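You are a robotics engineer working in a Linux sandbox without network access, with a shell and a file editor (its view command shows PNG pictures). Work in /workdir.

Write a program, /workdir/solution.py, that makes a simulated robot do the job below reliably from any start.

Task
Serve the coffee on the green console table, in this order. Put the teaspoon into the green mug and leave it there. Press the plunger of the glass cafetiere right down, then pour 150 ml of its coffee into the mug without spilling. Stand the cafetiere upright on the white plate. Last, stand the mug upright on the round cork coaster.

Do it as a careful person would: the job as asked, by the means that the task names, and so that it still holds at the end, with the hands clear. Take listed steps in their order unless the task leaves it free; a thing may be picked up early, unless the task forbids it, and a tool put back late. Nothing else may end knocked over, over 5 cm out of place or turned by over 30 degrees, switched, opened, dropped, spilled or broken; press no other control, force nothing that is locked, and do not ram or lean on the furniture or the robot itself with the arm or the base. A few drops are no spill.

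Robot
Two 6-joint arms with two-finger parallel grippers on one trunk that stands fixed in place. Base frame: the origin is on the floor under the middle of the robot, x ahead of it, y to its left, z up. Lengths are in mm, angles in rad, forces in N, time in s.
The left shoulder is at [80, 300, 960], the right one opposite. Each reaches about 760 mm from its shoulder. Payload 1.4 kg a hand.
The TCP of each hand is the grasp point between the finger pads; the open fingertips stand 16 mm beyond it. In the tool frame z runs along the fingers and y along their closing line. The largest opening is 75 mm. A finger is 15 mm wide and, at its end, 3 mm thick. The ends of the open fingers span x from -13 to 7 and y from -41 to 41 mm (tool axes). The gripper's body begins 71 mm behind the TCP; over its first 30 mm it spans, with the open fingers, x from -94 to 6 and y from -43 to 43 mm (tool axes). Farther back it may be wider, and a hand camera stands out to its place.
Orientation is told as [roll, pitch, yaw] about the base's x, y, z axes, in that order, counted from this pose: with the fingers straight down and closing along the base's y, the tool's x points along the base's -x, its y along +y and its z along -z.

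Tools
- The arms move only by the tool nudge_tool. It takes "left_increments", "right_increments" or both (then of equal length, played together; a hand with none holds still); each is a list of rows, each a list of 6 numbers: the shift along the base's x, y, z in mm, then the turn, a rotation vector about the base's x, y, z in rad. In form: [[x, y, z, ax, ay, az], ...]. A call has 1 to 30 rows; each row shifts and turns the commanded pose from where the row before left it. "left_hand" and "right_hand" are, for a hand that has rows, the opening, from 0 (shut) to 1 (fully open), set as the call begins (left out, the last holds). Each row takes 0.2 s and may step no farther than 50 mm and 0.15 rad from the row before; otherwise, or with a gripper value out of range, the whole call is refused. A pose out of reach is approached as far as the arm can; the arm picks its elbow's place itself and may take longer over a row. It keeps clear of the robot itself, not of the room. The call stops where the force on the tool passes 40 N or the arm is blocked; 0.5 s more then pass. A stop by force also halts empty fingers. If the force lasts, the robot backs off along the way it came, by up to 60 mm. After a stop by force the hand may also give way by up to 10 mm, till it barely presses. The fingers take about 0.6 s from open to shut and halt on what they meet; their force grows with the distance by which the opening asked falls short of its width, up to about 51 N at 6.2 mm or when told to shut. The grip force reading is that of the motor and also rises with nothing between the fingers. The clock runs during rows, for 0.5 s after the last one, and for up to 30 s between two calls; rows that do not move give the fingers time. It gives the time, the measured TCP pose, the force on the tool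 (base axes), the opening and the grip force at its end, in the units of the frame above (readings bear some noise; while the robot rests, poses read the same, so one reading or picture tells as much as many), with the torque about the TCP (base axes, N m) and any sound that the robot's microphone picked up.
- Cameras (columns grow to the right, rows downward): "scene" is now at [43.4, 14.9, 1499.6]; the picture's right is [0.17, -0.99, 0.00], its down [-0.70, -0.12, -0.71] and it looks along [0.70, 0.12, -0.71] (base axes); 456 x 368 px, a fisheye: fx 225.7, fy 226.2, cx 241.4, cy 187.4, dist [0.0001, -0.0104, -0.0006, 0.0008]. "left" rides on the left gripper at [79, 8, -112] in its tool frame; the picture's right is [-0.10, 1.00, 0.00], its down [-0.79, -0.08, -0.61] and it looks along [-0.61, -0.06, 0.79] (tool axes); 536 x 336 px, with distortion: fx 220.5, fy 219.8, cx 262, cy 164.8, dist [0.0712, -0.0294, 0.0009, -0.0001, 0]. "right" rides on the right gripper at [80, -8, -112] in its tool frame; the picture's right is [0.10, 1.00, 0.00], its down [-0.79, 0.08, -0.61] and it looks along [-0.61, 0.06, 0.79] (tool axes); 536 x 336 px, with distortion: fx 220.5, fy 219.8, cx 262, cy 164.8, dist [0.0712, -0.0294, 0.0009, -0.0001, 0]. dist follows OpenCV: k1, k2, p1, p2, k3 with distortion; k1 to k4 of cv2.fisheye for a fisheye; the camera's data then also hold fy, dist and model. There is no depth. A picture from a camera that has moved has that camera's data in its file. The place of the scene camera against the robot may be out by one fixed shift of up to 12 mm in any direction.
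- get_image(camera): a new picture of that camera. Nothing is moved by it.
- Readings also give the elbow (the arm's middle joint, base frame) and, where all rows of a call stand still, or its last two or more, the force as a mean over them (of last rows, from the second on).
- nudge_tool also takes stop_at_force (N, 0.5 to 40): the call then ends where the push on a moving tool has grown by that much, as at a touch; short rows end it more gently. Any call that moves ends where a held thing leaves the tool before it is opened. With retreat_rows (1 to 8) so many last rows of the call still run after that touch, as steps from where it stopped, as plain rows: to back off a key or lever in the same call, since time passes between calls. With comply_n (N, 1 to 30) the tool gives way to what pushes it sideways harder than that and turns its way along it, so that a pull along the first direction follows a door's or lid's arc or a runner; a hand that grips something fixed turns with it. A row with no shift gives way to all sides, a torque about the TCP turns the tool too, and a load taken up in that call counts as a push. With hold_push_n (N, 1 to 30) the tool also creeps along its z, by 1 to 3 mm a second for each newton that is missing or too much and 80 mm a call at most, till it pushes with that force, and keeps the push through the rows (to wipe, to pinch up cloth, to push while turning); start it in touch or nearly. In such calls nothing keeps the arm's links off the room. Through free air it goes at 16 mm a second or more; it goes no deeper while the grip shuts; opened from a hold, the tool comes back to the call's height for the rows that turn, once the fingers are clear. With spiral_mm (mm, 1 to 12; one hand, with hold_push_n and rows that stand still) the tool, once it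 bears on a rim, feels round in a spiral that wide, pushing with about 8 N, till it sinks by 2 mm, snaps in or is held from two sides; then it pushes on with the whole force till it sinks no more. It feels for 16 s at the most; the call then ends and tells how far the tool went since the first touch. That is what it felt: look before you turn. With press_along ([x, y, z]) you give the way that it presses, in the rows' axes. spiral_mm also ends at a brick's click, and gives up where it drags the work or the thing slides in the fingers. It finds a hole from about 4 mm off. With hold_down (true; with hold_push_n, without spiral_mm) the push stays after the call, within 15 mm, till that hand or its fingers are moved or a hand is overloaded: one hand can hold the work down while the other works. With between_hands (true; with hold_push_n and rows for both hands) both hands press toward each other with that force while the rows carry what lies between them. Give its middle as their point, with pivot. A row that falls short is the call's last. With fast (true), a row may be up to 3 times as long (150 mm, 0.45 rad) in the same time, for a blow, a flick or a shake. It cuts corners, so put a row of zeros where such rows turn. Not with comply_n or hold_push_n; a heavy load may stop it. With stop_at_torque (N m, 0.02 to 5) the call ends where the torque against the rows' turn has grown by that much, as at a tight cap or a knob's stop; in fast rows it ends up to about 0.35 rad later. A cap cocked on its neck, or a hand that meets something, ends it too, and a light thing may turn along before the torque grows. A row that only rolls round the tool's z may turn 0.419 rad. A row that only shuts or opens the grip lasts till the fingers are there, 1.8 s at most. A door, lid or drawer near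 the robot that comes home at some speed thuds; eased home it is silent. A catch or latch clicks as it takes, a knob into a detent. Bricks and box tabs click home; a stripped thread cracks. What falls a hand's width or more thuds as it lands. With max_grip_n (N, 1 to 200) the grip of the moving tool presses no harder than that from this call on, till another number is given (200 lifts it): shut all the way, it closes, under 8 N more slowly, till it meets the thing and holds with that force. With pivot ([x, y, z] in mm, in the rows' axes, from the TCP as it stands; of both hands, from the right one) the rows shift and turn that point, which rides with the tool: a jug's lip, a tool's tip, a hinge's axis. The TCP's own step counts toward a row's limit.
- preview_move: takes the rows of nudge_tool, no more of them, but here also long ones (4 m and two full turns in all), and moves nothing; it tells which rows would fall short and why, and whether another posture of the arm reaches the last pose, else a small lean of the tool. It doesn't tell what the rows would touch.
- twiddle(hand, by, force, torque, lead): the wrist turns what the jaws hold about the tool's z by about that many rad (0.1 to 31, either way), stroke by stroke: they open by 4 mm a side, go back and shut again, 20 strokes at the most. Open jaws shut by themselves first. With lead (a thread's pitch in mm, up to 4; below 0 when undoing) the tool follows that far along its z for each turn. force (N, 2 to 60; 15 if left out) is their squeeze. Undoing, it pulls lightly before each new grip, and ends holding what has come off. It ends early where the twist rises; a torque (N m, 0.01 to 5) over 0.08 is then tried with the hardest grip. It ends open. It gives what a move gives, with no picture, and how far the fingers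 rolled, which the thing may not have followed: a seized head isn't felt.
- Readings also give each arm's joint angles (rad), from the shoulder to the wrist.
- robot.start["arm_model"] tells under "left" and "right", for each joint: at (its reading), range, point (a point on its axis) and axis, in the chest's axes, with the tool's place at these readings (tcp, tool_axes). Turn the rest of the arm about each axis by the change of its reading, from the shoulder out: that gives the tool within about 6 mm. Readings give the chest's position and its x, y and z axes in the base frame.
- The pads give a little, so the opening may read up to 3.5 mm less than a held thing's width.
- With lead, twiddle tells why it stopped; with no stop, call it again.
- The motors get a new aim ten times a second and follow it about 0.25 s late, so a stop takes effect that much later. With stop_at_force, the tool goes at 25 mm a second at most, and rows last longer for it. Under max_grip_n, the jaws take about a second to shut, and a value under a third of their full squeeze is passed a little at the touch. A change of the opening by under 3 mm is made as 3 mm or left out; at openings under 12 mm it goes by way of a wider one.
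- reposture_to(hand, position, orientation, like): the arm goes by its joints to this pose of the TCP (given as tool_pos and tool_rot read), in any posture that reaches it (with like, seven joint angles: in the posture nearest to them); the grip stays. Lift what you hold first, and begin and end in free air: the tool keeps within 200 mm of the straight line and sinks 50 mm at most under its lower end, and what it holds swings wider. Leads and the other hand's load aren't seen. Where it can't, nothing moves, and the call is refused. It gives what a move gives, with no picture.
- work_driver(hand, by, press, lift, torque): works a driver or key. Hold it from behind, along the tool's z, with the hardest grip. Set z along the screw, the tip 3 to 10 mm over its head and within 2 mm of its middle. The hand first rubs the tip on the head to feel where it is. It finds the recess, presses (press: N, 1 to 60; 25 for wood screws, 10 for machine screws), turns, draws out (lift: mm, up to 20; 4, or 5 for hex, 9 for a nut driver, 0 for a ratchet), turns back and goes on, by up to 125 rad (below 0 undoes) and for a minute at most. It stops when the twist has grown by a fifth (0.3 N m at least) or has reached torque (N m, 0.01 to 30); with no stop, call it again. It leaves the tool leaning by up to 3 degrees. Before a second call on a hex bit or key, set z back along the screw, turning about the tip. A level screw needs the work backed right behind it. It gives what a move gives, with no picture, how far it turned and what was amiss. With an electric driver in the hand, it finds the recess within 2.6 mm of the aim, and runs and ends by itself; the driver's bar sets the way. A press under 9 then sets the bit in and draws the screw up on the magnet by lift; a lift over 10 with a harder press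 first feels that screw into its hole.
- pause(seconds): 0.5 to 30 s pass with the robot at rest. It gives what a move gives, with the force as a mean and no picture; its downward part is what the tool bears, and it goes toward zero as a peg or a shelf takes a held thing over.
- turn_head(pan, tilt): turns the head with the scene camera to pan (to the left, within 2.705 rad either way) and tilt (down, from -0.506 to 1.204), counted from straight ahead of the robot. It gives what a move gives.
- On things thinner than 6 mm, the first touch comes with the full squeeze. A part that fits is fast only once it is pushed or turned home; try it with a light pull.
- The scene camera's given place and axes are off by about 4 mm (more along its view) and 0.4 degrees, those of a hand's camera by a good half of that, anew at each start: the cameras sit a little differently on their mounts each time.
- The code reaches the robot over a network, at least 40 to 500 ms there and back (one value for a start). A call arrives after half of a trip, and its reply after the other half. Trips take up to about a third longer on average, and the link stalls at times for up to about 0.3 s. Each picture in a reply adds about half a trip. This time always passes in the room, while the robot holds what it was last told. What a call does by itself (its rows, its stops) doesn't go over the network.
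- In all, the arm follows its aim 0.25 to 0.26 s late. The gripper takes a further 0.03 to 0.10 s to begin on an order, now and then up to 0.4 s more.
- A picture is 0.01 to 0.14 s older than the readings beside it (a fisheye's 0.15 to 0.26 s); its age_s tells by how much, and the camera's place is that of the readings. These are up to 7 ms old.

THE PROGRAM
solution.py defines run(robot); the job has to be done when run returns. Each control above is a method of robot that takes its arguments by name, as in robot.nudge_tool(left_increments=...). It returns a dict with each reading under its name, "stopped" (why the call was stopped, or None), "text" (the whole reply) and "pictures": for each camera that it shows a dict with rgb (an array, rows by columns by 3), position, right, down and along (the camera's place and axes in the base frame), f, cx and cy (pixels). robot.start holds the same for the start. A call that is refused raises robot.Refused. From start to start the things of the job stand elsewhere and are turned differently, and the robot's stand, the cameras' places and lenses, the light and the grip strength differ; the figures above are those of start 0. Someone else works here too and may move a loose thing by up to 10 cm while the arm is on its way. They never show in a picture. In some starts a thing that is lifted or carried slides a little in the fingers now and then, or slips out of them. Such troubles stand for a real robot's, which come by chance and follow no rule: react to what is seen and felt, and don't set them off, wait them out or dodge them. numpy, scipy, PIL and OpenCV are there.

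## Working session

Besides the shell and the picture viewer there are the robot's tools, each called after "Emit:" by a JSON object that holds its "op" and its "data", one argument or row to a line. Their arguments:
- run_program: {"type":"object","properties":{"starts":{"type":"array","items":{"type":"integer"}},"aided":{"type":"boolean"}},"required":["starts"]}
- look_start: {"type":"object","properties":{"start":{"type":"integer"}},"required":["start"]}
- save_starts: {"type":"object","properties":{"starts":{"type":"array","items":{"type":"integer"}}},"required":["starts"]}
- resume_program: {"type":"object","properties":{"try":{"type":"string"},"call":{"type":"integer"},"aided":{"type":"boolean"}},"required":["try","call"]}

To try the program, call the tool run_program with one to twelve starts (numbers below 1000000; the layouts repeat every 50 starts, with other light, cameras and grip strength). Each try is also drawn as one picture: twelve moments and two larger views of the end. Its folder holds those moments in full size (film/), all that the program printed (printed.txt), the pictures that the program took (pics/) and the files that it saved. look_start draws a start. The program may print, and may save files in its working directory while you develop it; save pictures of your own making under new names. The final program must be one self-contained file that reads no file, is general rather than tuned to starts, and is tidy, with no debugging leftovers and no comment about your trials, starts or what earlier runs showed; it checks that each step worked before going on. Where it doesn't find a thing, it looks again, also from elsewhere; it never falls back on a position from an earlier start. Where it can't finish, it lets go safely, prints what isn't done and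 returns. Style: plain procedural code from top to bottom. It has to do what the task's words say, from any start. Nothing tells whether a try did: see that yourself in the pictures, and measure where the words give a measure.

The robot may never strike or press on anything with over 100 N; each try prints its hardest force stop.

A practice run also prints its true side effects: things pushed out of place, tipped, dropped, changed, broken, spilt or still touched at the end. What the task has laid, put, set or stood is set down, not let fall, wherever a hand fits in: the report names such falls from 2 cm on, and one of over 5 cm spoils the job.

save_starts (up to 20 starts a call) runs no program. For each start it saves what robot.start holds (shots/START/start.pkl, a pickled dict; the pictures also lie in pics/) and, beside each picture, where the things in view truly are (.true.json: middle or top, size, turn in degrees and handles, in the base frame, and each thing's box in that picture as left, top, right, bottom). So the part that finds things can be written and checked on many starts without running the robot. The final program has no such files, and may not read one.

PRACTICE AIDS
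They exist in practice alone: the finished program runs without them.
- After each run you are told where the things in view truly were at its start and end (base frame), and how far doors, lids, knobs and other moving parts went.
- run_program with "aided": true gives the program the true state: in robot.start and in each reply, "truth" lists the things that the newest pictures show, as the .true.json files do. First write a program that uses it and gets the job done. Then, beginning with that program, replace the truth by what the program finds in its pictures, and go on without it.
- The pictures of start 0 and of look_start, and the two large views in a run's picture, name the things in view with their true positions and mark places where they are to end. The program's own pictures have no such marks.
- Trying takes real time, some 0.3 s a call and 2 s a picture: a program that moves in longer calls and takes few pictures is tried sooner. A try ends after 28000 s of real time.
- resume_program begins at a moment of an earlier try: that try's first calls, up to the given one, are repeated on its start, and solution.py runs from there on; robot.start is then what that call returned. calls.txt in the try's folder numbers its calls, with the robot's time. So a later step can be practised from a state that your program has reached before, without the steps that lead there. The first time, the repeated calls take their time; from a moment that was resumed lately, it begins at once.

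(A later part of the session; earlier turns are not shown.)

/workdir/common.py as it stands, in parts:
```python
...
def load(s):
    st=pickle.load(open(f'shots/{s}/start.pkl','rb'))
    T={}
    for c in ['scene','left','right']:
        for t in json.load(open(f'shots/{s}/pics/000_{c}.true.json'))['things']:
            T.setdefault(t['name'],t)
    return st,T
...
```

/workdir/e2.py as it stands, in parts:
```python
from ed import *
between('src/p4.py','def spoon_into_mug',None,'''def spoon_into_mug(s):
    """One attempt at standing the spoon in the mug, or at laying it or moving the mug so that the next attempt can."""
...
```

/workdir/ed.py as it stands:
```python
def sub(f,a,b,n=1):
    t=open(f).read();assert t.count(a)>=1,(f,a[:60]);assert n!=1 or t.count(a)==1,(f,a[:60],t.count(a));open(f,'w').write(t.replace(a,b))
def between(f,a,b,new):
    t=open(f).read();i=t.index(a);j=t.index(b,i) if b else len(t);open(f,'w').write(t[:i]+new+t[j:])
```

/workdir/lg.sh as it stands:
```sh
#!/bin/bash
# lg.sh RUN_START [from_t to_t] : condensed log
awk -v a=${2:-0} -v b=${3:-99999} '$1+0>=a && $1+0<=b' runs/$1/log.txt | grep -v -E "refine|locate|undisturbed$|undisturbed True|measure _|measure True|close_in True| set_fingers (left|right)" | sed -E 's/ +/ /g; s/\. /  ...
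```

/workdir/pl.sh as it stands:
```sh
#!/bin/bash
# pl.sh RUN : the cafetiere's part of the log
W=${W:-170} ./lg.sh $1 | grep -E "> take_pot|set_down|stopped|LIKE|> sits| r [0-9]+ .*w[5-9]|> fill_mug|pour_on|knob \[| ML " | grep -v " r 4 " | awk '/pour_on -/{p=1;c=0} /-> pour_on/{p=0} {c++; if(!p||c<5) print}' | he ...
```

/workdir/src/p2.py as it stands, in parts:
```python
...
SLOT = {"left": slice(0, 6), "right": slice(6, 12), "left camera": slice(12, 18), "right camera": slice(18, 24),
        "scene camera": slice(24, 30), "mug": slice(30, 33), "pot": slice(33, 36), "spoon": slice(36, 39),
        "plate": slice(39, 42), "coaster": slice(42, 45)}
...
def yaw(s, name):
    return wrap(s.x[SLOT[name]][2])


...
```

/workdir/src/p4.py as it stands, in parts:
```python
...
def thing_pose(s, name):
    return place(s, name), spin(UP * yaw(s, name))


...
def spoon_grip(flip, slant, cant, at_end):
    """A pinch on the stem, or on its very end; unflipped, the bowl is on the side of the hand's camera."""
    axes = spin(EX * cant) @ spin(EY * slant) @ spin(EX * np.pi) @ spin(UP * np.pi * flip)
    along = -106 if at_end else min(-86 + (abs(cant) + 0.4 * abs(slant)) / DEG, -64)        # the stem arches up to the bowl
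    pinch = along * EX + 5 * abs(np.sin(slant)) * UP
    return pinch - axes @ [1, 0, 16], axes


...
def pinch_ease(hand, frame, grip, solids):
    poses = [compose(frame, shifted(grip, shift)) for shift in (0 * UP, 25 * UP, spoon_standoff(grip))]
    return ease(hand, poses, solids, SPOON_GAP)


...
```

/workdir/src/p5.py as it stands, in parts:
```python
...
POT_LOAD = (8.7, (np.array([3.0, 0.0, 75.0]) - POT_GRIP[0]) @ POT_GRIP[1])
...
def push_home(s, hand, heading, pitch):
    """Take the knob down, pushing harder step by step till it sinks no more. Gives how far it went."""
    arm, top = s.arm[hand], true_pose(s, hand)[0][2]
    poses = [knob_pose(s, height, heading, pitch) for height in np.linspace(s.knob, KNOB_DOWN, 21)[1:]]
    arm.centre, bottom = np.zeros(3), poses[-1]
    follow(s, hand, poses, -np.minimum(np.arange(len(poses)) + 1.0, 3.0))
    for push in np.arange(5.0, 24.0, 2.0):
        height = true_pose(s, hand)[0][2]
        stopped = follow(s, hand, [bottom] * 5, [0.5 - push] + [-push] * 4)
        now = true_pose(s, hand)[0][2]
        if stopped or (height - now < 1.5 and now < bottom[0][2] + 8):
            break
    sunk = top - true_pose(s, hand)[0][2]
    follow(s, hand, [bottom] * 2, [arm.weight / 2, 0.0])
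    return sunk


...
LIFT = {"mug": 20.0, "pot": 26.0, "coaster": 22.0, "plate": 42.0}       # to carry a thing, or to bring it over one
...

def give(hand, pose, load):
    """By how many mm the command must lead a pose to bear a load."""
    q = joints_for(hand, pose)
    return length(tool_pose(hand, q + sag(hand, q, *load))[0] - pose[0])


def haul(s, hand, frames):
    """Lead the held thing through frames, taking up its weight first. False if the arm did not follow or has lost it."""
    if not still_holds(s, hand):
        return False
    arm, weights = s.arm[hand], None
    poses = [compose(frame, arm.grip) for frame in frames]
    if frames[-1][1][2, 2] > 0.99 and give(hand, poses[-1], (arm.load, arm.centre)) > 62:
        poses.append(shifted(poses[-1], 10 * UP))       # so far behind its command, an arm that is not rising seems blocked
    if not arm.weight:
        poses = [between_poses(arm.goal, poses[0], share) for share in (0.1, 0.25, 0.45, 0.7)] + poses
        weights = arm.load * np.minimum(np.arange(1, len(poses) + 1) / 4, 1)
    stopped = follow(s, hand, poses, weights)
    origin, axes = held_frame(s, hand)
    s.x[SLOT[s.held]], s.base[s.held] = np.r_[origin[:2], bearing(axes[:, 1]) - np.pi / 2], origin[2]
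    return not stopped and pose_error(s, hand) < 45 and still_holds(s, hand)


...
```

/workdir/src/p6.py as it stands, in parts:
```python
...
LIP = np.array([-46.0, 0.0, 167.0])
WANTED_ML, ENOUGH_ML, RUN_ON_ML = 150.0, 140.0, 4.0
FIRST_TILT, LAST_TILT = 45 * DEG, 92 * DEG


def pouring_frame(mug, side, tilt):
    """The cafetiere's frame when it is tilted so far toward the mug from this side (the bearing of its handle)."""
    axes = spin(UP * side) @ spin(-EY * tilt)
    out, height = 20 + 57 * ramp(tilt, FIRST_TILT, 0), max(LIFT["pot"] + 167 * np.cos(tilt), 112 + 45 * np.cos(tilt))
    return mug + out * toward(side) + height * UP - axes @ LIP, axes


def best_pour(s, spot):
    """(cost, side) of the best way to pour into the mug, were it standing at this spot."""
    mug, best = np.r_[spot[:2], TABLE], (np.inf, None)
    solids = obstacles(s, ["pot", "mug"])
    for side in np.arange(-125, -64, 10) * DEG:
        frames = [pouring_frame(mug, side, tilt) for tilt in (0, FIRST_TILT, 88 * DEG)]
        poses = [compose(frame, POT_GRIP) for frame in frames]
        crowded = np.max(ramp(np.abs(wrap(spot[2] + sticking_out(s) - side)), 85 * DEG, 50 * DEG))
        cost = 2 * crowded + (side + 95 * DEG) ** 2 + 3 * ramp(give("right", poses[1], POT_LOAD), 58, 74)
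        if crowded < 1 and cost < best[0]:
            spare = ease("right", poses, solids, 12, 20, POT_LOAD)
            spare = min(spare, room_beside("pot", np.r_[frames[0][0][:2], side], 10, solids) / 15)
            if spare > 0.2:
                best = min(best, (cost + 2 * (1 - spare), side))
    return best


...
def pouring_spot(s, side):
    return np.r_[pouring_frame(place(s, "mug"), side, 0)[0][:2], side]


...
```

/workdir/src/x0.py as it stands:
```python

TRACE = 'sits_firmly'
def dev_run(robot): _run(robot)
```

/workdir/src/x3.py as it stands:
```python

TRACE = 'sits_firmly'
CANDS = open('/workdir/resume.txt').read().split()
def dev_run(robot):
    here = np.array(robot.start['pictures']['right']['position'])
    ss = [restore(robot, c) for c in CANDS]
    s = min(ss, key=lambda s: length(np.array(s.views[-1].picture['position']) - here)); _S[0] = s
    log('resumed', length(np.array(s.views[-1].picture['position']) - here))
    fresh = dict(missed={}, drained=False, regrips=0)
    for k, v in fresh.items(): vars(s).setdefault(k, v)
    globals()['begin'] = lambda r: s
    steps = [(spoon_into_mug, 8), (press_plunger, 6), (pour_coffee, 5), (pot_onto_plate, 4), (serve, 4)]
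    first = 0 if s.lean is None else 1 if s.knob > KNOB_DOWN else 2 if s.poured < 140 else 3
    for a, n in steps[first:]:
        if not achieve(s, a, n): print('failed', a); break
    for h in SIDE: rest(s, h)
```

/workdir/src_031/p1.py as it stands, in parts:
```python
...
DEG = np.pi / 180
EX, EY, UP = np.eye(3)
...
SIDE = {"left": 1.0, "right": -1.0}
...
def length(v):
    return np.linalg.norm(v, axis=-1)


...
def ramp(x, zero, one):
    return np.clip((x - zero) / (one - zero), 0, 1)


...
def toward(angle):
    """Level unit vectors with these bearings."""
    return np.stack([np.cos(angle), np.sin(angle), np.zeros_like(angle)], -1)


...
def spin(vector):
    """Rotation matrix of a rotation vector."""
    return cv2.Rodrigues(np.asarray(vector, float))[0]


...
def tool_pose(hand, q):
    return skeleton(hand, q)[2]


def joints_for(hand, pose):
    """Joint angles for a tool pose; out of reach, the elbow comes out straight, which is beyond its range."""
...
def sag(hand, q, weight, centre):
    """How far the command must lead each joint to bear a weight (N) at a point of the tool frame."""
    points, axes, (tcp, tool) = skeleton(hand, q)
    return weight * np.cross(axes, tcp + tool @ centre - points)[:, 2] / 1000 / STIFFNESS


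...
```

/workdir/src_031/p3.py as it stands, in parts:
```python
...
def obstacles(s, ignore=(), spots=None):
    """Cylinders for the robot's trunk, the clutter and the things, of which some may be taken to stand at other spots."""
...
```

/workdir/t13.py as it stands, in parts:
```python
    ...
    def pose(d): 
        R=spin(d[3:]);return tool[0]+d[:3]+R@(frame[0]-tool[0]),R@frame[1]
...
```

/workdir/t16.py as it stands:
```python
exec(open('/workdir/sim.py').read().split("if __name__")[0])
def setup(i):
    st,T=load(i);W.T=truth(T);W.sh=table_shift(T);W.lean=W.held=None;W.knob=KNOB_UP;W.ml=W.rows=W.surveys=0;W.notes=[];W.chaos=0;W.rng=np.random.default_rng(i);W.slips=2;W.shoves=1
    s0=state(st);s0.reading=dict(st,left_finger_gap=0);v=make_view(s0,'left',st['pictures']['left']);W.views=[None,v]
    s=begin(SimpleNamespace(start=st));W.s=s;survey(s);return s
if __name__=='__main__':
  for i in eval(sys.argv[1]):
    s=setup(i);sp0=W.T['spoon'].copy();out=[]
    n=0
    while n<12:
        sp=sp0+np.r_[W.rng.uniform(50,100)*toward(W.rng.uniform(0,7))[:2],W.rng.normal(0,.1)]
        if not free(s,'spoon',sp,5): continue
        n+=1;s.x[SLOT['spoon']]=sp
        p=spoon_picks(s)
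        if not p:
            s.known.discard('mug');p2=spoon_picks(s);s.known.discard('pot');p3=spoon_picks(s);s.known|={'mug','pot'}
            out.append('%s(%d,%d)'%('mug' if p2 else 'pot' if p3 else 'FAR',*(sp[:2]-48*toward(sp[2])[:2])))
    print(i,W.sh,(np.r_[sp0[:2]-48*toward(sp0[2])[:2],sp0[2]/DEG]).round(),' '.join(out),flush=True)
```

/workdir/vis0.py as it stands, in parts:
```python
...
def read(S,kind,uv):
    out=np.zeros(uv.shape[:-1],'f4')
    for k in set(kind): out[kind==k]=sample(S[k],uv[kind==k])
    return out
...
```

```bash
cd /workdir; grep -B1 -h blocked runs/030*/log.txt runs/031*/log.txt | cut -c1-150 | head -24; cat > e.py <<'EOF'
from ed import *
between('src/p5.py','    if frames[-1][1][2, 2] > 0.99 and give','    if not arm.weight:\n        poses = [between','')
between('src/p5.py','def give(','def haul(','')
between('src/p6.py','def pouring_frame','def best_pour','''def pouring_frame(mug, side, tilt):
    """The cafetiere's frame when it is tilted so far toward the mug from this side (the bearing of its handle)."""
    axes, early = spin(UP * side) @ spin(-EY * tilt), ramp(tilt, FIRST_TILT, 0)
    out, height = 20 + 57 * early, max(LIFT["pot"] + 167 * np.cos(tilt), 112 + 45 * np.cos(tilt))
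    return mug + out * toward(side) + height * UP - axes @ LIP, axes @ spin(UP * (EASY_SIDE - side) * early)


def give(hand, pose, load):
    """By how many mm the command must lead a pose to bear a load. Beyond about 90, a call ends as blocked."""
    q = joints_for(hand, pose)
    return length(tool_pose(hand, q + sag(hand, q, *load))[0] - pose[0])


''')
sub('src/p6.py','FIRST_TILT, LAST_TILT = 45 * DEG, 92 * DEG\n','FIRST_TILT, LAST_TILT = 45 * DEG, 92 * DEG\nEASY_SIDE = -125 * DEG      # with its handle this way, the upright cafetiere bends the wrist little\n')
sub('src/p6.py','''        cost = 2 * crowded + (side + 95 * DEG) ** 2 + 3 * ramp(give("right", poses[1], POT_LOAD), 58, 74)''','''        bend = max(give("right", poses[0], POT_LOAD) - 5, give("right", poses[1], POT_LOAD))
        cost = 2 * crowded + (side + 95 * DEG) ** 2 + 3 * ramp(bend, 58, 74)''')
sub('src/p6.py','np.r_[frames[0][0][:2], side], 10','np.r_[frames[0][0][:2], EASY_SIDE], 10')
sub('src/p6.py','side, 0)[0][:2], side]','side, 0)[0][:2], EASY_SIDE]')
EOF
PYTHONPATH=/workdir python e.py; export OMP_NUM_THREADS=1 OPENBLAS_NUM_THREADS=1; (timeout 560 python sim.py "range(0,50,2)" > v/s0.txt & timeout 560 python sim.py "range(1,50,2)" > v/s1.txt; wait); sort -n v/s0.txt v/s1.txt | cut -c1-150
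```

```text
  91.3     . l 20 <[ 594.  -31. 1123.] h-32 p2 r-0> err [-0.   0.3 10.6] [-0.4 -1.4 -0. ] lag 53 F [-3.0, 1.4, 2.7] gap 24.2 51.1 w-3.0  
  93.3     . l 5 <[ 594.  -31. 1123.] h-32 p2 r-0> err [-0.4 -0.2  2.5] [ 0.2 -0.2 -0. ] lag 0 F [-1.0, -0.4, -0.2] gap 24.2 50.6 w-5.0 stopped in row
--
 182.2     . r 5 <[ 637. -105. 1123.] h19 p2 r-0> err [-0.7 -2.2 -0.9] [-0.2  0.7 -0.2] lag 66 F [-1.7, -0.7, 5.5] gap 24.1 59.4 w-5.0  
 184.3     . r 5 <[ 637. -105. 1123.] h19 p2 r-0> err [-0.9 -0.5  1.5] [ 0.3 -0.5 -0.1] lag 0 F [-0.5, -1.3, 0.1] gap 24.1 58.8 w-7.0 stopped in row 5
--
 151.9     . r 5 <[ 681. -102. 1123.] h18 p2 r-0> err [ 0.6 -0.9 -1.8] [-0.2  0.5 -0.1] lag 80 F [0.3, 0.6, 7.0] gap 24.3 54.0 w-5.0  
 154.1     . r 5 <[ 681. -102. 1123.] h18 p2 r-0> err [0.6 0.1 2.1] [ 0.4 -0.7 -0.1] lag 0 F [-0.3, 0.1, 0.4] gap 24.3 53.6 w-7.0 stopped in row 5 (ri
--
 202.6     . l 5 <[ 574.    6. 1123.] h-30 p2 r-0> err [ 1.6  0.4 -1.8] [ 0.  -0.1  0.1] lag 75 F [-0.5, -0.5, 6.0] gap 23.9 60.0 w-5.0  
 204.8     . l 5 <[ 574.    6. 1123.] h-30 p2 r-0> err [ 1.6 -0.1  3. ] [-0.4 -0.9  0.2] lag 0 F [-0.6, -0.1, 0.7] gap 24.0 59.7 w-7.0 stopped in row 
--
 137.7     . l 20 <[ 622.  -69. 1123.] h-33 p2 r0> err [ 0.6 -0.8  9.7] [ 0.1 -1.9  0.1] lag 58 F [-4.0, 2.1, 2.2] gap 23.8 57.0 w-3.0  
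 139.9     . l 5 <[ 622.  -69. 1123.] h-33 p2 r0> err [ 1.3 -0.2  2.1] [ 0.4 -1.2 -0. ] lag 0 F [-0.5, 0.4, 0.5] gap 23.8 57.1 w-5.0 stopped in row 5 
--
  96.0     . l 5 <[ 635.  -40. 1123.] h-31 p2 r-0> err [ 0.4 -1.1 -1.3] [ 0.1 -0.1 -0. ] lag 83 F [0.4, 0.5, 5.5] gap 24.5 52.7 w-5.0  
  98.1     . l 5 <[ 635.  -40. 1123.] h-31 p2 r-0> err [ 1.  -0.6  3.6] [-0.2 -0.8  0.1] lag 0 F [-0.2, -0.1, -0.1] gap 24.5 52.8 w-7.0 stopped in row
--
 142.8     . l 5 <[ 577. -136. 1123.] h-40 p2 r-0> err [-0.4 -0.2  1.6] [-0.  -0.2 -0.3] lag 75 F [-0.2, 1.3, 5.8] gap 24.5 52.8 w-5.0  
 145.2     . l 5 <[ 577. -136. 1123.] h-40 p2 r-0> err [-0.7 -0.9  5.1] [-0.5 -0.6 -0.4] lag 0 F [-0.6, -0.1, 0.0] gap 24.5 53.3 w-7.0 stopped in row 
--
 124.5     . l 5 <[ 619.   95. 1123.] h-20 p2 r0> err [-0.6  1.8 -1.3] [-0.3  0.3  0.5] lag 65 F [-4.3, 0.6, 3.9] gap 24.0 53.9 w-5.0  
 126.6     . l 5 <[ 619.   95. 1123.] h-20 p2 r0> err [-0.5  2.   2. ] [-0.6 -0.1  0.5] lag 0 F [-0.8, 0.1, 0.4] gap 24.0 53.7 w-7.0 stopped in row 5 
--
 0 ok r736 s7 14s P0.6|move0.9|pl-40
 1 ok r720 s7 10s P2.6|tw-71|pl-50
 2 ok r1095 s11 53s Pinf|R9.4|move3.2|Pinf|R3.0|relay|P1.2|move2.2|tw-167|tw-87|pl-40
 3 ok r817 s8 17s P0.7|move2.7|tw-74|pl-40
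 4 ok r820 s8 12s P1.0|move2.7|tw-85|pl-40
 5 ok r898 s9 25s P5.7|R3.7|relay|P0.6|move2.0|tw-102|pl-40
 6 ok r727 s7 10s P2.3|tw-43|pl-40
 7 ok r833 s8 18s P1.2|move2.0|tw-75|pl-40
 8 ok r873 s9 16s P0.1|move2.2|tw172|tw92|pl-40
 9 ok r742 s7 12s P0.2|move1.8|pl-50
10 ok r726 s7 10s P3.0|tw73|pl-50
11 ok r835 s8 22s P5.9|R1.8|relay|P0.6|move0.8|pl-50
12 ok r772 s7 9s P1.4|tw-86|pl-40
13 ok r811 s8 22s P5.4|R1.8|relay|P0.3|move1.3|pl-50
14 ok r830 s8 18s P1.6|move1.7|tw88|pl-50
15 ok r718 s7 8s P0.8|tw54|pl-40
16 ok r809 s8 17s P1.2|move3.9|tw-79|pl-50
17 ok r835 s8 14s P1.4|move1.7|tw70|pl-40
18 ok r780 s8 9s P1.7|tw-127|tw-47|pl-40
19 ok r917 s9 29s P6.3|R9.8|move5.2|P6.3|R10.2|move1.5|tw-46|pl-40
20 ok r895 s9 15s P0.8|move2.5|tw167|tw87|pl-40
21 ok r826 s8 13s P0.9|move2.4|tw-90|pl-50
22 ok r861 s9 23s P0.9|move1.8|tw-96|tw-16|pl-40
23 ok r717 s7 12s P1.8|move1.7|pl-40
24 ok r927 s9 21s P6.3|R4.2|relay|P1.1|move3.2|tw-90|pl-40
25 ok r758 s7 11s P3.4|move1.0|pl-50
26 ok r841 s9 21s P4.3|R1.1|relay|P0.5|move1.5|tw-60|pl-50
27 ok r685 s7 9s P0.1|move1.1|pl-40
28 ok r729 s7 6s P0.2|tw-72|pl-50
29 ok r719 s7 8s P0.5|move1.8|pl-40
30 ok r811 s8 12s P0.8|move1.9|tw-102|pl-40
31 ok r805 s8 13s P0.7|move2.4|tw73|pl-40
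32 ok r900 s9 14s P1.4|move2.3|tw171|tw91|pl-50
33 ok r811 s8 18s P5.1|R1.0|relay|P0.5|move1.1|pl-50
34 ok r905 s9 12s P1.4|move2.0|tw-107|tw-27|pl-40
35 ok r792 s8 14s P0.7|move2.5|tw-83|pl-40
36 ok r885 s9 14s P0.5|move2.7|tw153|tw73|pl-50
37 ok r688 s7 9s P0.2|move1.1|pl-40
38 ok r810 s8 12s P0.9|move2.1|tw-86|pl-50
39 ok r861 s9 16s P0.2|move1.8|tw-118|tw-38|pl-50
40 ok r762 s8 10s P0.5|move1.5|tw41|pl-40
41 ok r989 s10 33s Pinf|R1.8|relay|P0.3|move2.1|tw163|tw83|pl-40
42 ok r792 s8 19s P0.2|move3.6|tw86|pl-40
43 ok r1002 s10 20s draw1|P5.8|R3.6|relay|P1.0|move1.1|tw34|pl-50
44 ok r833 s8 13s Pinf|R2.8|relay|P1.3|move2.9|pl-40
45 ok r825 s8 16s P0.9|move1.8|tw56|pl-40
46 ok r870 s9 20s P1.0|move3.9|tw143|tw63|pl-40
47 ok r792 s8 10s P0.5|move1.4|tw56|pl-40
48 ok r799 s8 7s P0.8|tw-94|tw-14|pl-50
49 ok r888 s9 14s P1.0|move2.4|tw144|tw64|pl-40
```

```bash
cd /workdir; for f in runs/030*/log.txt runs/031*/log.txt; do echo $(echo $f | cut -c10-17) $(awk '/ push_home/&&!/->/{p=1;next} /-> push_home/{p=0; print "sunk",$NF} p' $f | sed -E 's/.*\. ([lr]) [0-9]+ .*err \[[^]]* (-?[0-9.]+) *\] \[.*lag ([0-9]+) .* w(-?[0-9.]+) *(stopped)?.*/\1 w\4 dz\2 lag\3 \5;/'); done
```

```text
start100 l w-3.0 dz10.6 lag53 ; l w-5.0 dz2.5 lag0 stopped; l w0.0 dz2.6 lag5 ; sunk 117.67
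start102 r w-3.0 dz7.3 lag48 ; r w-5.0 dz-0.9 lag66 ; r w-7.0 dz1.5 lag0 stopped; r w0.0 dz0.7 lag4 ; sunk 117.24
start108 l w-3.0 dz1.4 lag36 ; l w-5.0 dz-0.5 lag63 ; l w-7.0 dz-1. lag80 ; l w0.0 dz3.6 lag5 ; sunk 120.35
start114 r w-3.0 dz10.8 lag54 ; r w-5.0 dz-1.8 lag80 ; r w-7.0 dz2.1 lag0 stopped; r w0.0 dz1.4 lag1 ; sunk 116.96
start119 l w-3.0 dz12. lag57 ; l w-5.0 dz-1.8 lag82 ; l w-7.0 dz-2.1 lag90 ; l w0.0 dz1.8 lag3 ; sunk 120.80
start123 l w-3.0 dz-0.1 lag52 ; l w-5.0 dz-2.1 lag66 ; l w-7.0 dz-3.4 lag94 ; l w0.0 dz1.5 lag4 ; sunk 122.43
start143
start144 l w-3.0 dz3.2 lag54 ; l w-5.0 dz-1.8 lag75 ; l w-7.0 dz3. lag0 stopped; l w0.0 dz1.2 lag3 ; sunk 115.77
start105 l w-3.0 dz7.8 lag48 ; l w-5.0 dz-1.1 lag75 ; l w-7.0 dz-1.3 lag83 ; l w0.0 dz2.4 lag1 ; sunk 120.63
start110 l w-3.0 dz2. lag33 ; l w-5.0 dz1.1 lag53 ; l w0.0 dz3.7 lag5 ; sunk 119.95
start111 l w-3.0 dz8.7 lag56 ; l w-5.0 dz-4.9 lag81 ; l w-7.0 dz-5.3 lag96 ; l w0.0 dz-0.8 lag6 ; sunk 122.82
start113 r w-3.0 dz2.5 lag37 ; r w-5.0 dz-4.2 lag59 ; r w-7.0 dz-4.8 lag75 ; r w0.0 dz-1.7 lag7 ; sunk 120.15
start124 l w-3.0 dz9.7 lag58 ; l w-5.0 dz2.1 lag0 stopped; l w0.0 dz2.1 lag3 ; sunk 117.43
start125 l w-3.0 dz9.3 lag56 ; l w-5.0 dz-1.3 lag83 ; l w-7.0 dz3.6 lag0 stopped; l w0.0 dz1.9 lag9 ; sunk 115.70
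start126
start133 l w-3.0 dz10.9 lag56 ; l w-5.0 dz1.6 lag75 ; l w-7.0 dz5.1 lag0 stopped; l w0.0 dz3.5 lag15 ; sunk 115.37
start138 l w-3.0 dz9.6 lag54 ; l w-5.0 dz-2.2 lag69 ; l w-7.0 dz-2.7 lag84 ; l w0.0 dz1.9 lag9 ; sunk 121.06
start140 l w-3.0 dz8.1 lag59 ; l w-5.0 dz-1.3 lag65 ; l w-7.0 dz2. lag0 stopped; l w0.0 dz1.8 lag5 ; sunk 116.57
start141 l w-3.0 dz8.3 lag56 ; l w-5.0 dz-5.6 lag81 ; l w-7.0 dz-1. lag0 stopped; l w0.0 dz-2.2 lag6 ; sunk 116.59
start143
```

```bash
cd /workdir; cat t18.py; grep "AT " runs/031_start143/log.txt | head -4 | cut -c1-200; cat > t25.py <<'EOF'
exec(open('/workdir/t16.py').read().split('if __name__')[0])
s=setup(43)
for sp in ([683,33],[660,33],[700,40]):
  s.x[SLOT['spoon']][:2]=sp
  solids, frame = obstacles(s, ["spoon"]), thing_pose(s, "spoon");o=[]
  for hand,flip,slant,cant in product(SIDE,(0,1),range(-60,61,10),range(-12,13,6)):
    e=pinch_ease(hand,frame,spoon_grip(flip,slant*DEG,cant*DEG,True),solids)
    if e>.15:o.append('%s%d s%d c%d %.1f'%(hand[0],flip,slant,cant,e))
  print(sp,yaw(s,'spoon')/DEG,o)
EOF
python t25.py
```

```text
exec(open('/workdir/sim.py').read().split("if __name__")[0])
_truth=truth
for c in eval(sys.argv[1]):
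    def truth(T):
        o=_truth(T);o['spoon']=np.r_[np.array(c[:2])+48*toward(c[2]*DEG)[:2],c[2]*DEG];return o
    simulate(43,0)
  12.0 AT coaster [703.5 268.6  -4. ] mug [532.3 166.8  82. ] plate [ 526.6 -363.1   -0.2] pot [ 528.8  -91.8 -133.2] spoon [644.7  69.7  13.1] knob 327.0 lean None ml 0
  57.0 AT coaster [705.2 267.2  -3.9] mug [533.9 165.7  81.8] plate [ 526.7 -365.    -0.3] pot [ 529.9  -93.6 -133.4] spoon [589.5  51.8  12.5] knob 327.0 lean None ml 0
  82.3 AT coaster [705.7 266.8  -3.9] mug [534.1 165.4  81.8] plate [ 526.5 -365.3   -0.4] pot [ 529.8  -94.1 -133.3] spoon [683.7  33.   11.6] knob 327.0 lean None ml 0
 110.2 AT coaster [705.9 266.5  -3.9] mug [534.2 165.5  81.4] plate [ 526.5 -365.5   -0.5] pot [ 529.8  -94.4 -133.3] spoon [698.   39.7  16.2] knob 327.0 lean None ml 0Traceback (most recent call last):
  File "/workdir/t25.py", line 1, in <module>
    exec(open('/workdir/t16.py').read().split('if __name__')[0])
    ~~~~^^^^^^^^^^^^^^^^^^^^^^^^^^^^^^^^^^^^^^^^^^^^^^^^^^^^^^^^
  File "<string>", line 1
    exec(open('/workdir/sim.py').read().split("
                                              ^
SyntaxError: unterminated string literal (detected at line 1)
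```

```bash
cd /workdir; cat t16.py | cut -c1-200 | head -12; sed -i "1s/.*/exec(open('\/workdir\/t16.py').read().rsplit('if __name__',1)[0])/" t25.py; python t25.py
```

```text
exec(open('/workdir/sim.py').read().split("if __name__")[0])
def setup(i):
    st,T=load(i);W.T=truth(T);W.sh=table_shift(T);W.lean=W.held=None;W.knob=KNOB_UP;W.ml=W.rows=W.surveys=0;W.notes=[];W.chaos=0;W.rng=np.random.default_rng(i);W.slips=2;W.shoves=1
    s0=state(st);s0.reading=dict(st,left_finger_gap=0);v=make_view(s0,'left',st['pictures']['left']);W.views=[None,v]
    s=begin(SimpleNamespace(start=st));W.s=s;survey(s);return s
if __name__=='__main__':
  for i in eval(sys.argv[1]):
    s=setup(i);sp0=W.T['spoon'].copy();out=[]
    n=0
    while n<12:
        sp=sp0+np.r_[W.rng.uniform(50,100)*toward(W.rng.uniform(0,7))[:2],W.rng.normal(0,.1)]
        if not free(s,'spoon',sp,5): continue
[683, 33] 13.000000000000005 ['l1 s-40 c-12 0.3', 'r1 s-50 c-12 0.4']
[660, 33] 13.000000000000005 ['l1 s-50 c-12 0.6', 'l1 s-40 c-12 0.4', 'r1 s-50 c-12 0.6', 'r1 s-50 c-6 0.2', 'r1 s-40 c-6 0.2']
[700, 40] 13.000000000000005 ['l1 s-50 c-12 0.2', 'r1 s-50 c-12 0.5']
```

```bash
cd /workdir; W=170 ./lg.sh 031_start143 12 111 | grep -E "pinch|draw|\. |^ *[0-9.]+ [lr] [0-9]|set_fingers|pic .* (left|right)" | head -50
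```

```text
 12.0 pic 3 left
 12.0 pic 4 right
 12.0 draw_spoon
 12.0 pinch_spoon left <[-116 1 16] h-7 p50 r-9>
 37.2 pic 6 right
 37.2 pic 7 left
 43.9 -> set_fingers 8.10
 43.9 -> pinch_spoon True
 48.5 -> set_fingers 25.90
 50.1 -> draw_spoon True
 57.0 pic 9 left
 57.0 pic 10 right
 57.0 pinch_spoon left <[-80 0 16] h-0 p50 r-0>
 74.4 pic 12 right
 74.4 -> pinch_spoon False
 82.3 pic 14 left
 82.3 pic 15 right
 82.3 draw_spoon
 82.3 pinch_spoon left <[-116 3 16] h-14 p49 r-18>
 92.5 pic 17 right
 92.5 pic 18 left
 98.5 -> set_fingers 0.00
 100.8 -> set_fingers 25.90
 102.0 -> pinch_spoon False
 102.0 -> draw_spoon True
 110.2 pic 20 left
 110.2 pic 21 right
 110.2 draw_spoon
 110.2 -> draw_spoon False
```

```bash
cd /workdir; awk '$1+0>=37 && $1+0<=102' runs/031_start143/log.txt | grep -E "\. l|refine left" | sed -E 's/ +/ /g' | cut -c1-200; python vw.py 031_start143 1.4 2 7+ 18+
```

```text
 37.2 . l 30 <[487. 35. 951.] h6 p50 r-9> err [ 2.3 -1.2 5.9] [-0.3 -0.7 -0. ] lag 6 F [-5.5, 5.4, -1.8] gap 25.9 0.0 w0.0 
 37.2 refine left coa [ 0.2 -0.4 0. ]/0.07 mug [ 0.7 -0.4 0.1]/0.53 pla [ 0.5 -0.5 -0. ]/0.00 pot [ 1. -1.3 -0.4]/0.31 spo [-0.4 0.4 0.6]/0.55 [ 0.4 0.1 -0.1 0.8 0.5 2.2]
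 39.9 . l 4 <[532. 44. 944.] h7 p50 r-9> err [-0.3 -0.1 2.7] [-0.1 0. -0.1] lag 5 F [-7.9, 4.7, -2.0] gap 25.9 0.0 w0.0 
 40.7 . l 1 <[532. 44. 944.] h7 p50 r-9> err [0.9 0.2 0.9] [ 0.1 -0.3 -0.1] lag 9 F [-1.6, 0.9, 1.5] gap 25.9 0.1 w0.0 
 42.5 . l 6 <[532. 44. 918.] h7 p50 r-9> err [ 0.3 0.4 10.9] [ 0.3 -0.6 0.2] lag 19 F [-1.5, -1.5, 6.9] gap 26.2 0.4 w0.0 
 45.9 . l 7 <[473. 30. 928.] h7 p50 r-9> err [ 4.2 -2.4 1.3] [-0.1 -0.8 0.2] lag 5 F [5.1, -4.0, 1.0] gap 8.1 53.7 w0.0 
 46.7 . l 1 <[473. 30. 928.] h7 p50 r-9> err [ 1.8 -1.8 1.2] [-0.3 -0.7 0. ] lag 8 F [3.6, -2.2, 1.0] gap 8.1 53.9 w0.0 
 50.1 . l 4 <[441. 27. 966.] h7 p50 r-9> err [-1.8 -0.1 -2.1] [ 0.5 0.4 -0.2] lag 8 F [-0.1, 0.8, -3.0] gap 25.9 0.0 w0.0 
 57.0 . l 30 <[ 310. 410. 1100.] h-25 p38 r-0> err [-0.3 -0.1 -0.1] [ 0.3 -0.1 -0.3] lag 0 F [2.9, 1.4, 3.0] gap 0.0 41.5 w0.0 
 57.0 refine left coa [ 0.7 -0.5 0. ]/0.91 mug [ 0.5 -0.3 0.2]/0.57 pla [ 0.4 -0.4 -0. ]/0.58 pot [ 0.6 -0. 0.5]/0.56 [ 0.4 0.2 -0.2 0.6 0.4 2.4]
 57.0 refine left coa [ 0.5 -0.1 0. ]/0.91 mug [ 0.3 -0. 0.2]/0.57 pla [ 0.2 -0.2 -0. ]/0.60 pot [0.3 0.1 0.5]/0.55 spo [-0.4 -0.4 -0. ]/0.51 [ 0.4 0.3 -0.4 0.6 0.3 2.4]
 74.4 . l 31 <[467. 25. 951.] h12 p50 r-0> err [ 1.8 -0.4 2.6] [-0.2 -0.3 -0.3] lag 4 F [-6.1, 7.6, -3.5] gap 25.9 0.1 w0.0 
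 82.3 . l 31 <[ 310. 410. 1100.] h-25 p38 r-0> err [-0.2 1.5 0.8] [ 0.4 -0.5 -0.1] lag 1 F [2.5, 2.8, 3.7] gap 0.0 41.6 w0.0 
 82.3 refine left coa [ 0.3 -0.1 0. ]/0.92 mug [ 0. -0. 0.2]/0.58 pla [ 0.1 -0.1 -0. ]/0.60 pot [0.1 0.1 0.3]/0.55 [ 0.3 0.4 -0.5 0.7 0.3 2.5]
 82.3 refine left coa [ 0.3 -0.1 0. ]/0.91 mug [0.1 0.1 0.2]/0.58 pla [ 0.1 -0.1 -0. ]/0.60 pot [0.2 0.1 0.2]/0.55 spo [-0.7 -0.2 0. ]/0.76 [ 0.3 0.4 -0.5 0.7 0.3 2.5]
 92.5 . l 33 <[525. 5. 950.] h-2 p49 r-18> err [-0.6 -0.5 2.8] [-0.2 -0.1 -0.3] lag 5 F [-6.4, 5.7, -1.8] gap 25.9 0.0 w0.0 
 92.5 refine left coa [ 0.1 -0.2 -0. ]/0.57 mug [-0.1 0. -0. ]/0.47 pla [-0.1 -0.1 0. ]/0.00 pot [-0. -0.3 -0.1]/0.26 spo [-0.2 1.6 1.3]/0.41 [ 0.6 0.6 -0.5 0.4 0.4 2.5]
 95.4 . l 4 <[570. 12. 944.] h-1 p49 r-18> err [-1. 0.6 1.8] [-0.2 -0.4 -0.4] lag 4 F [-9.1, 5.6, -2.9] gap 25.9 0.1 w0.0 
 97.2 . l 6 <[570. 12. 918.] h-1 p49 r-18> err [ 0.7 0.3 11.9] [-0.3 -0.8 0. ] lag 19 F [3.1, -4.3, 6.7] gap 26.2 0.3 w0.0 
 99.4 . l 1 <[570. 12. 918.] h-1 p49 r-18> err [0.6 1.4 8.7] [ 0.1 -0.9 0.3] lag 16 F [-5.8, 5.1, 2.1] gap 0.0 40.6 w0.0 
 102.0 . l 3 <[544. 12. 948.] h-1 p49 r-18> err [-1.1 -1.6 -5.3] [ 0.1 0.5 -0.2] lag 6 F [7.3, -4.2, 1.3] gap 25.9 0.1 w0.0 
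```

View /workdir/v/a.png

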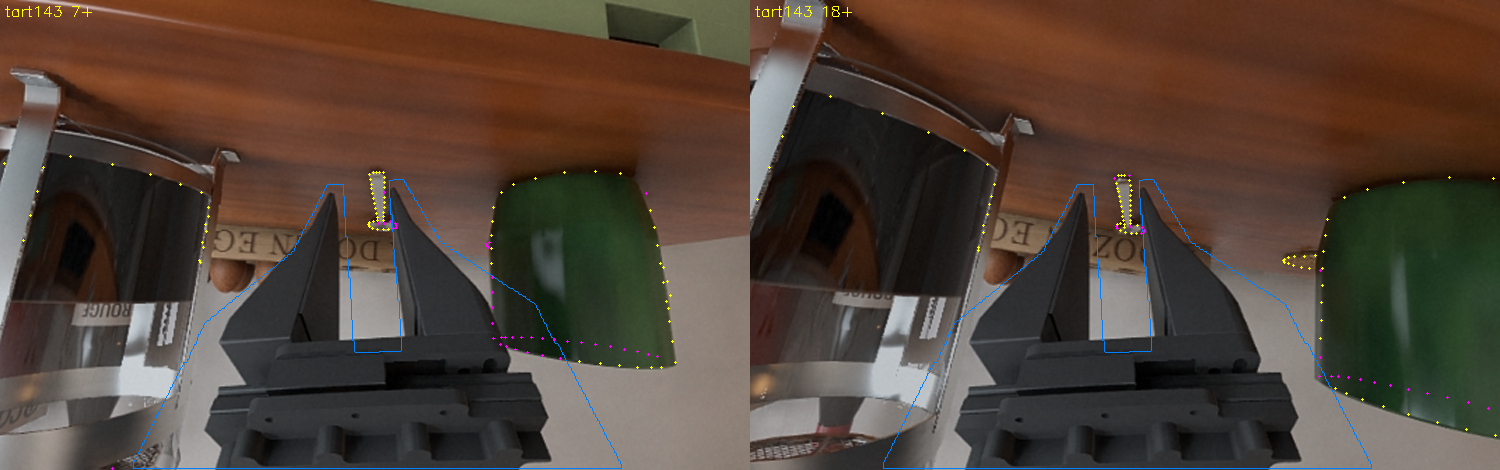

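```bash
cd /workdir; cat > e.py <<'EOF'
from ed import *
sub('src/p4.py','along = -106 if at_end','along = -101 if at_end')
sub('src/p5.py','if stopped or (height - now < 1.5 and now < bottom[0][2] + 8):','if (stopped or height - now < 1.5) and now < bottom[0][2] + 10:')
EOF
PYTHONPATH=/workdir python e.py; python t25.py; ./build.sh src/x0.py
```

```text
[683, 33] 13.000000000000005 ['l1 s-40 c-12 0.4', 'r1 s-50 c-12 0.4']
[660, 33] 13.000000000000005 ['l1 s-50 c-12 0.5', 'l1 s-40 c-12 0.4', 'r1 s-50 c-12 0.6', 'r1 s-50 c-6 0.2']
[700, 40] 13.000000000000005 ['l1 s-50 c-12 0.3', 'r1 s-50 c-12 0.2']
1923 solution.py
```

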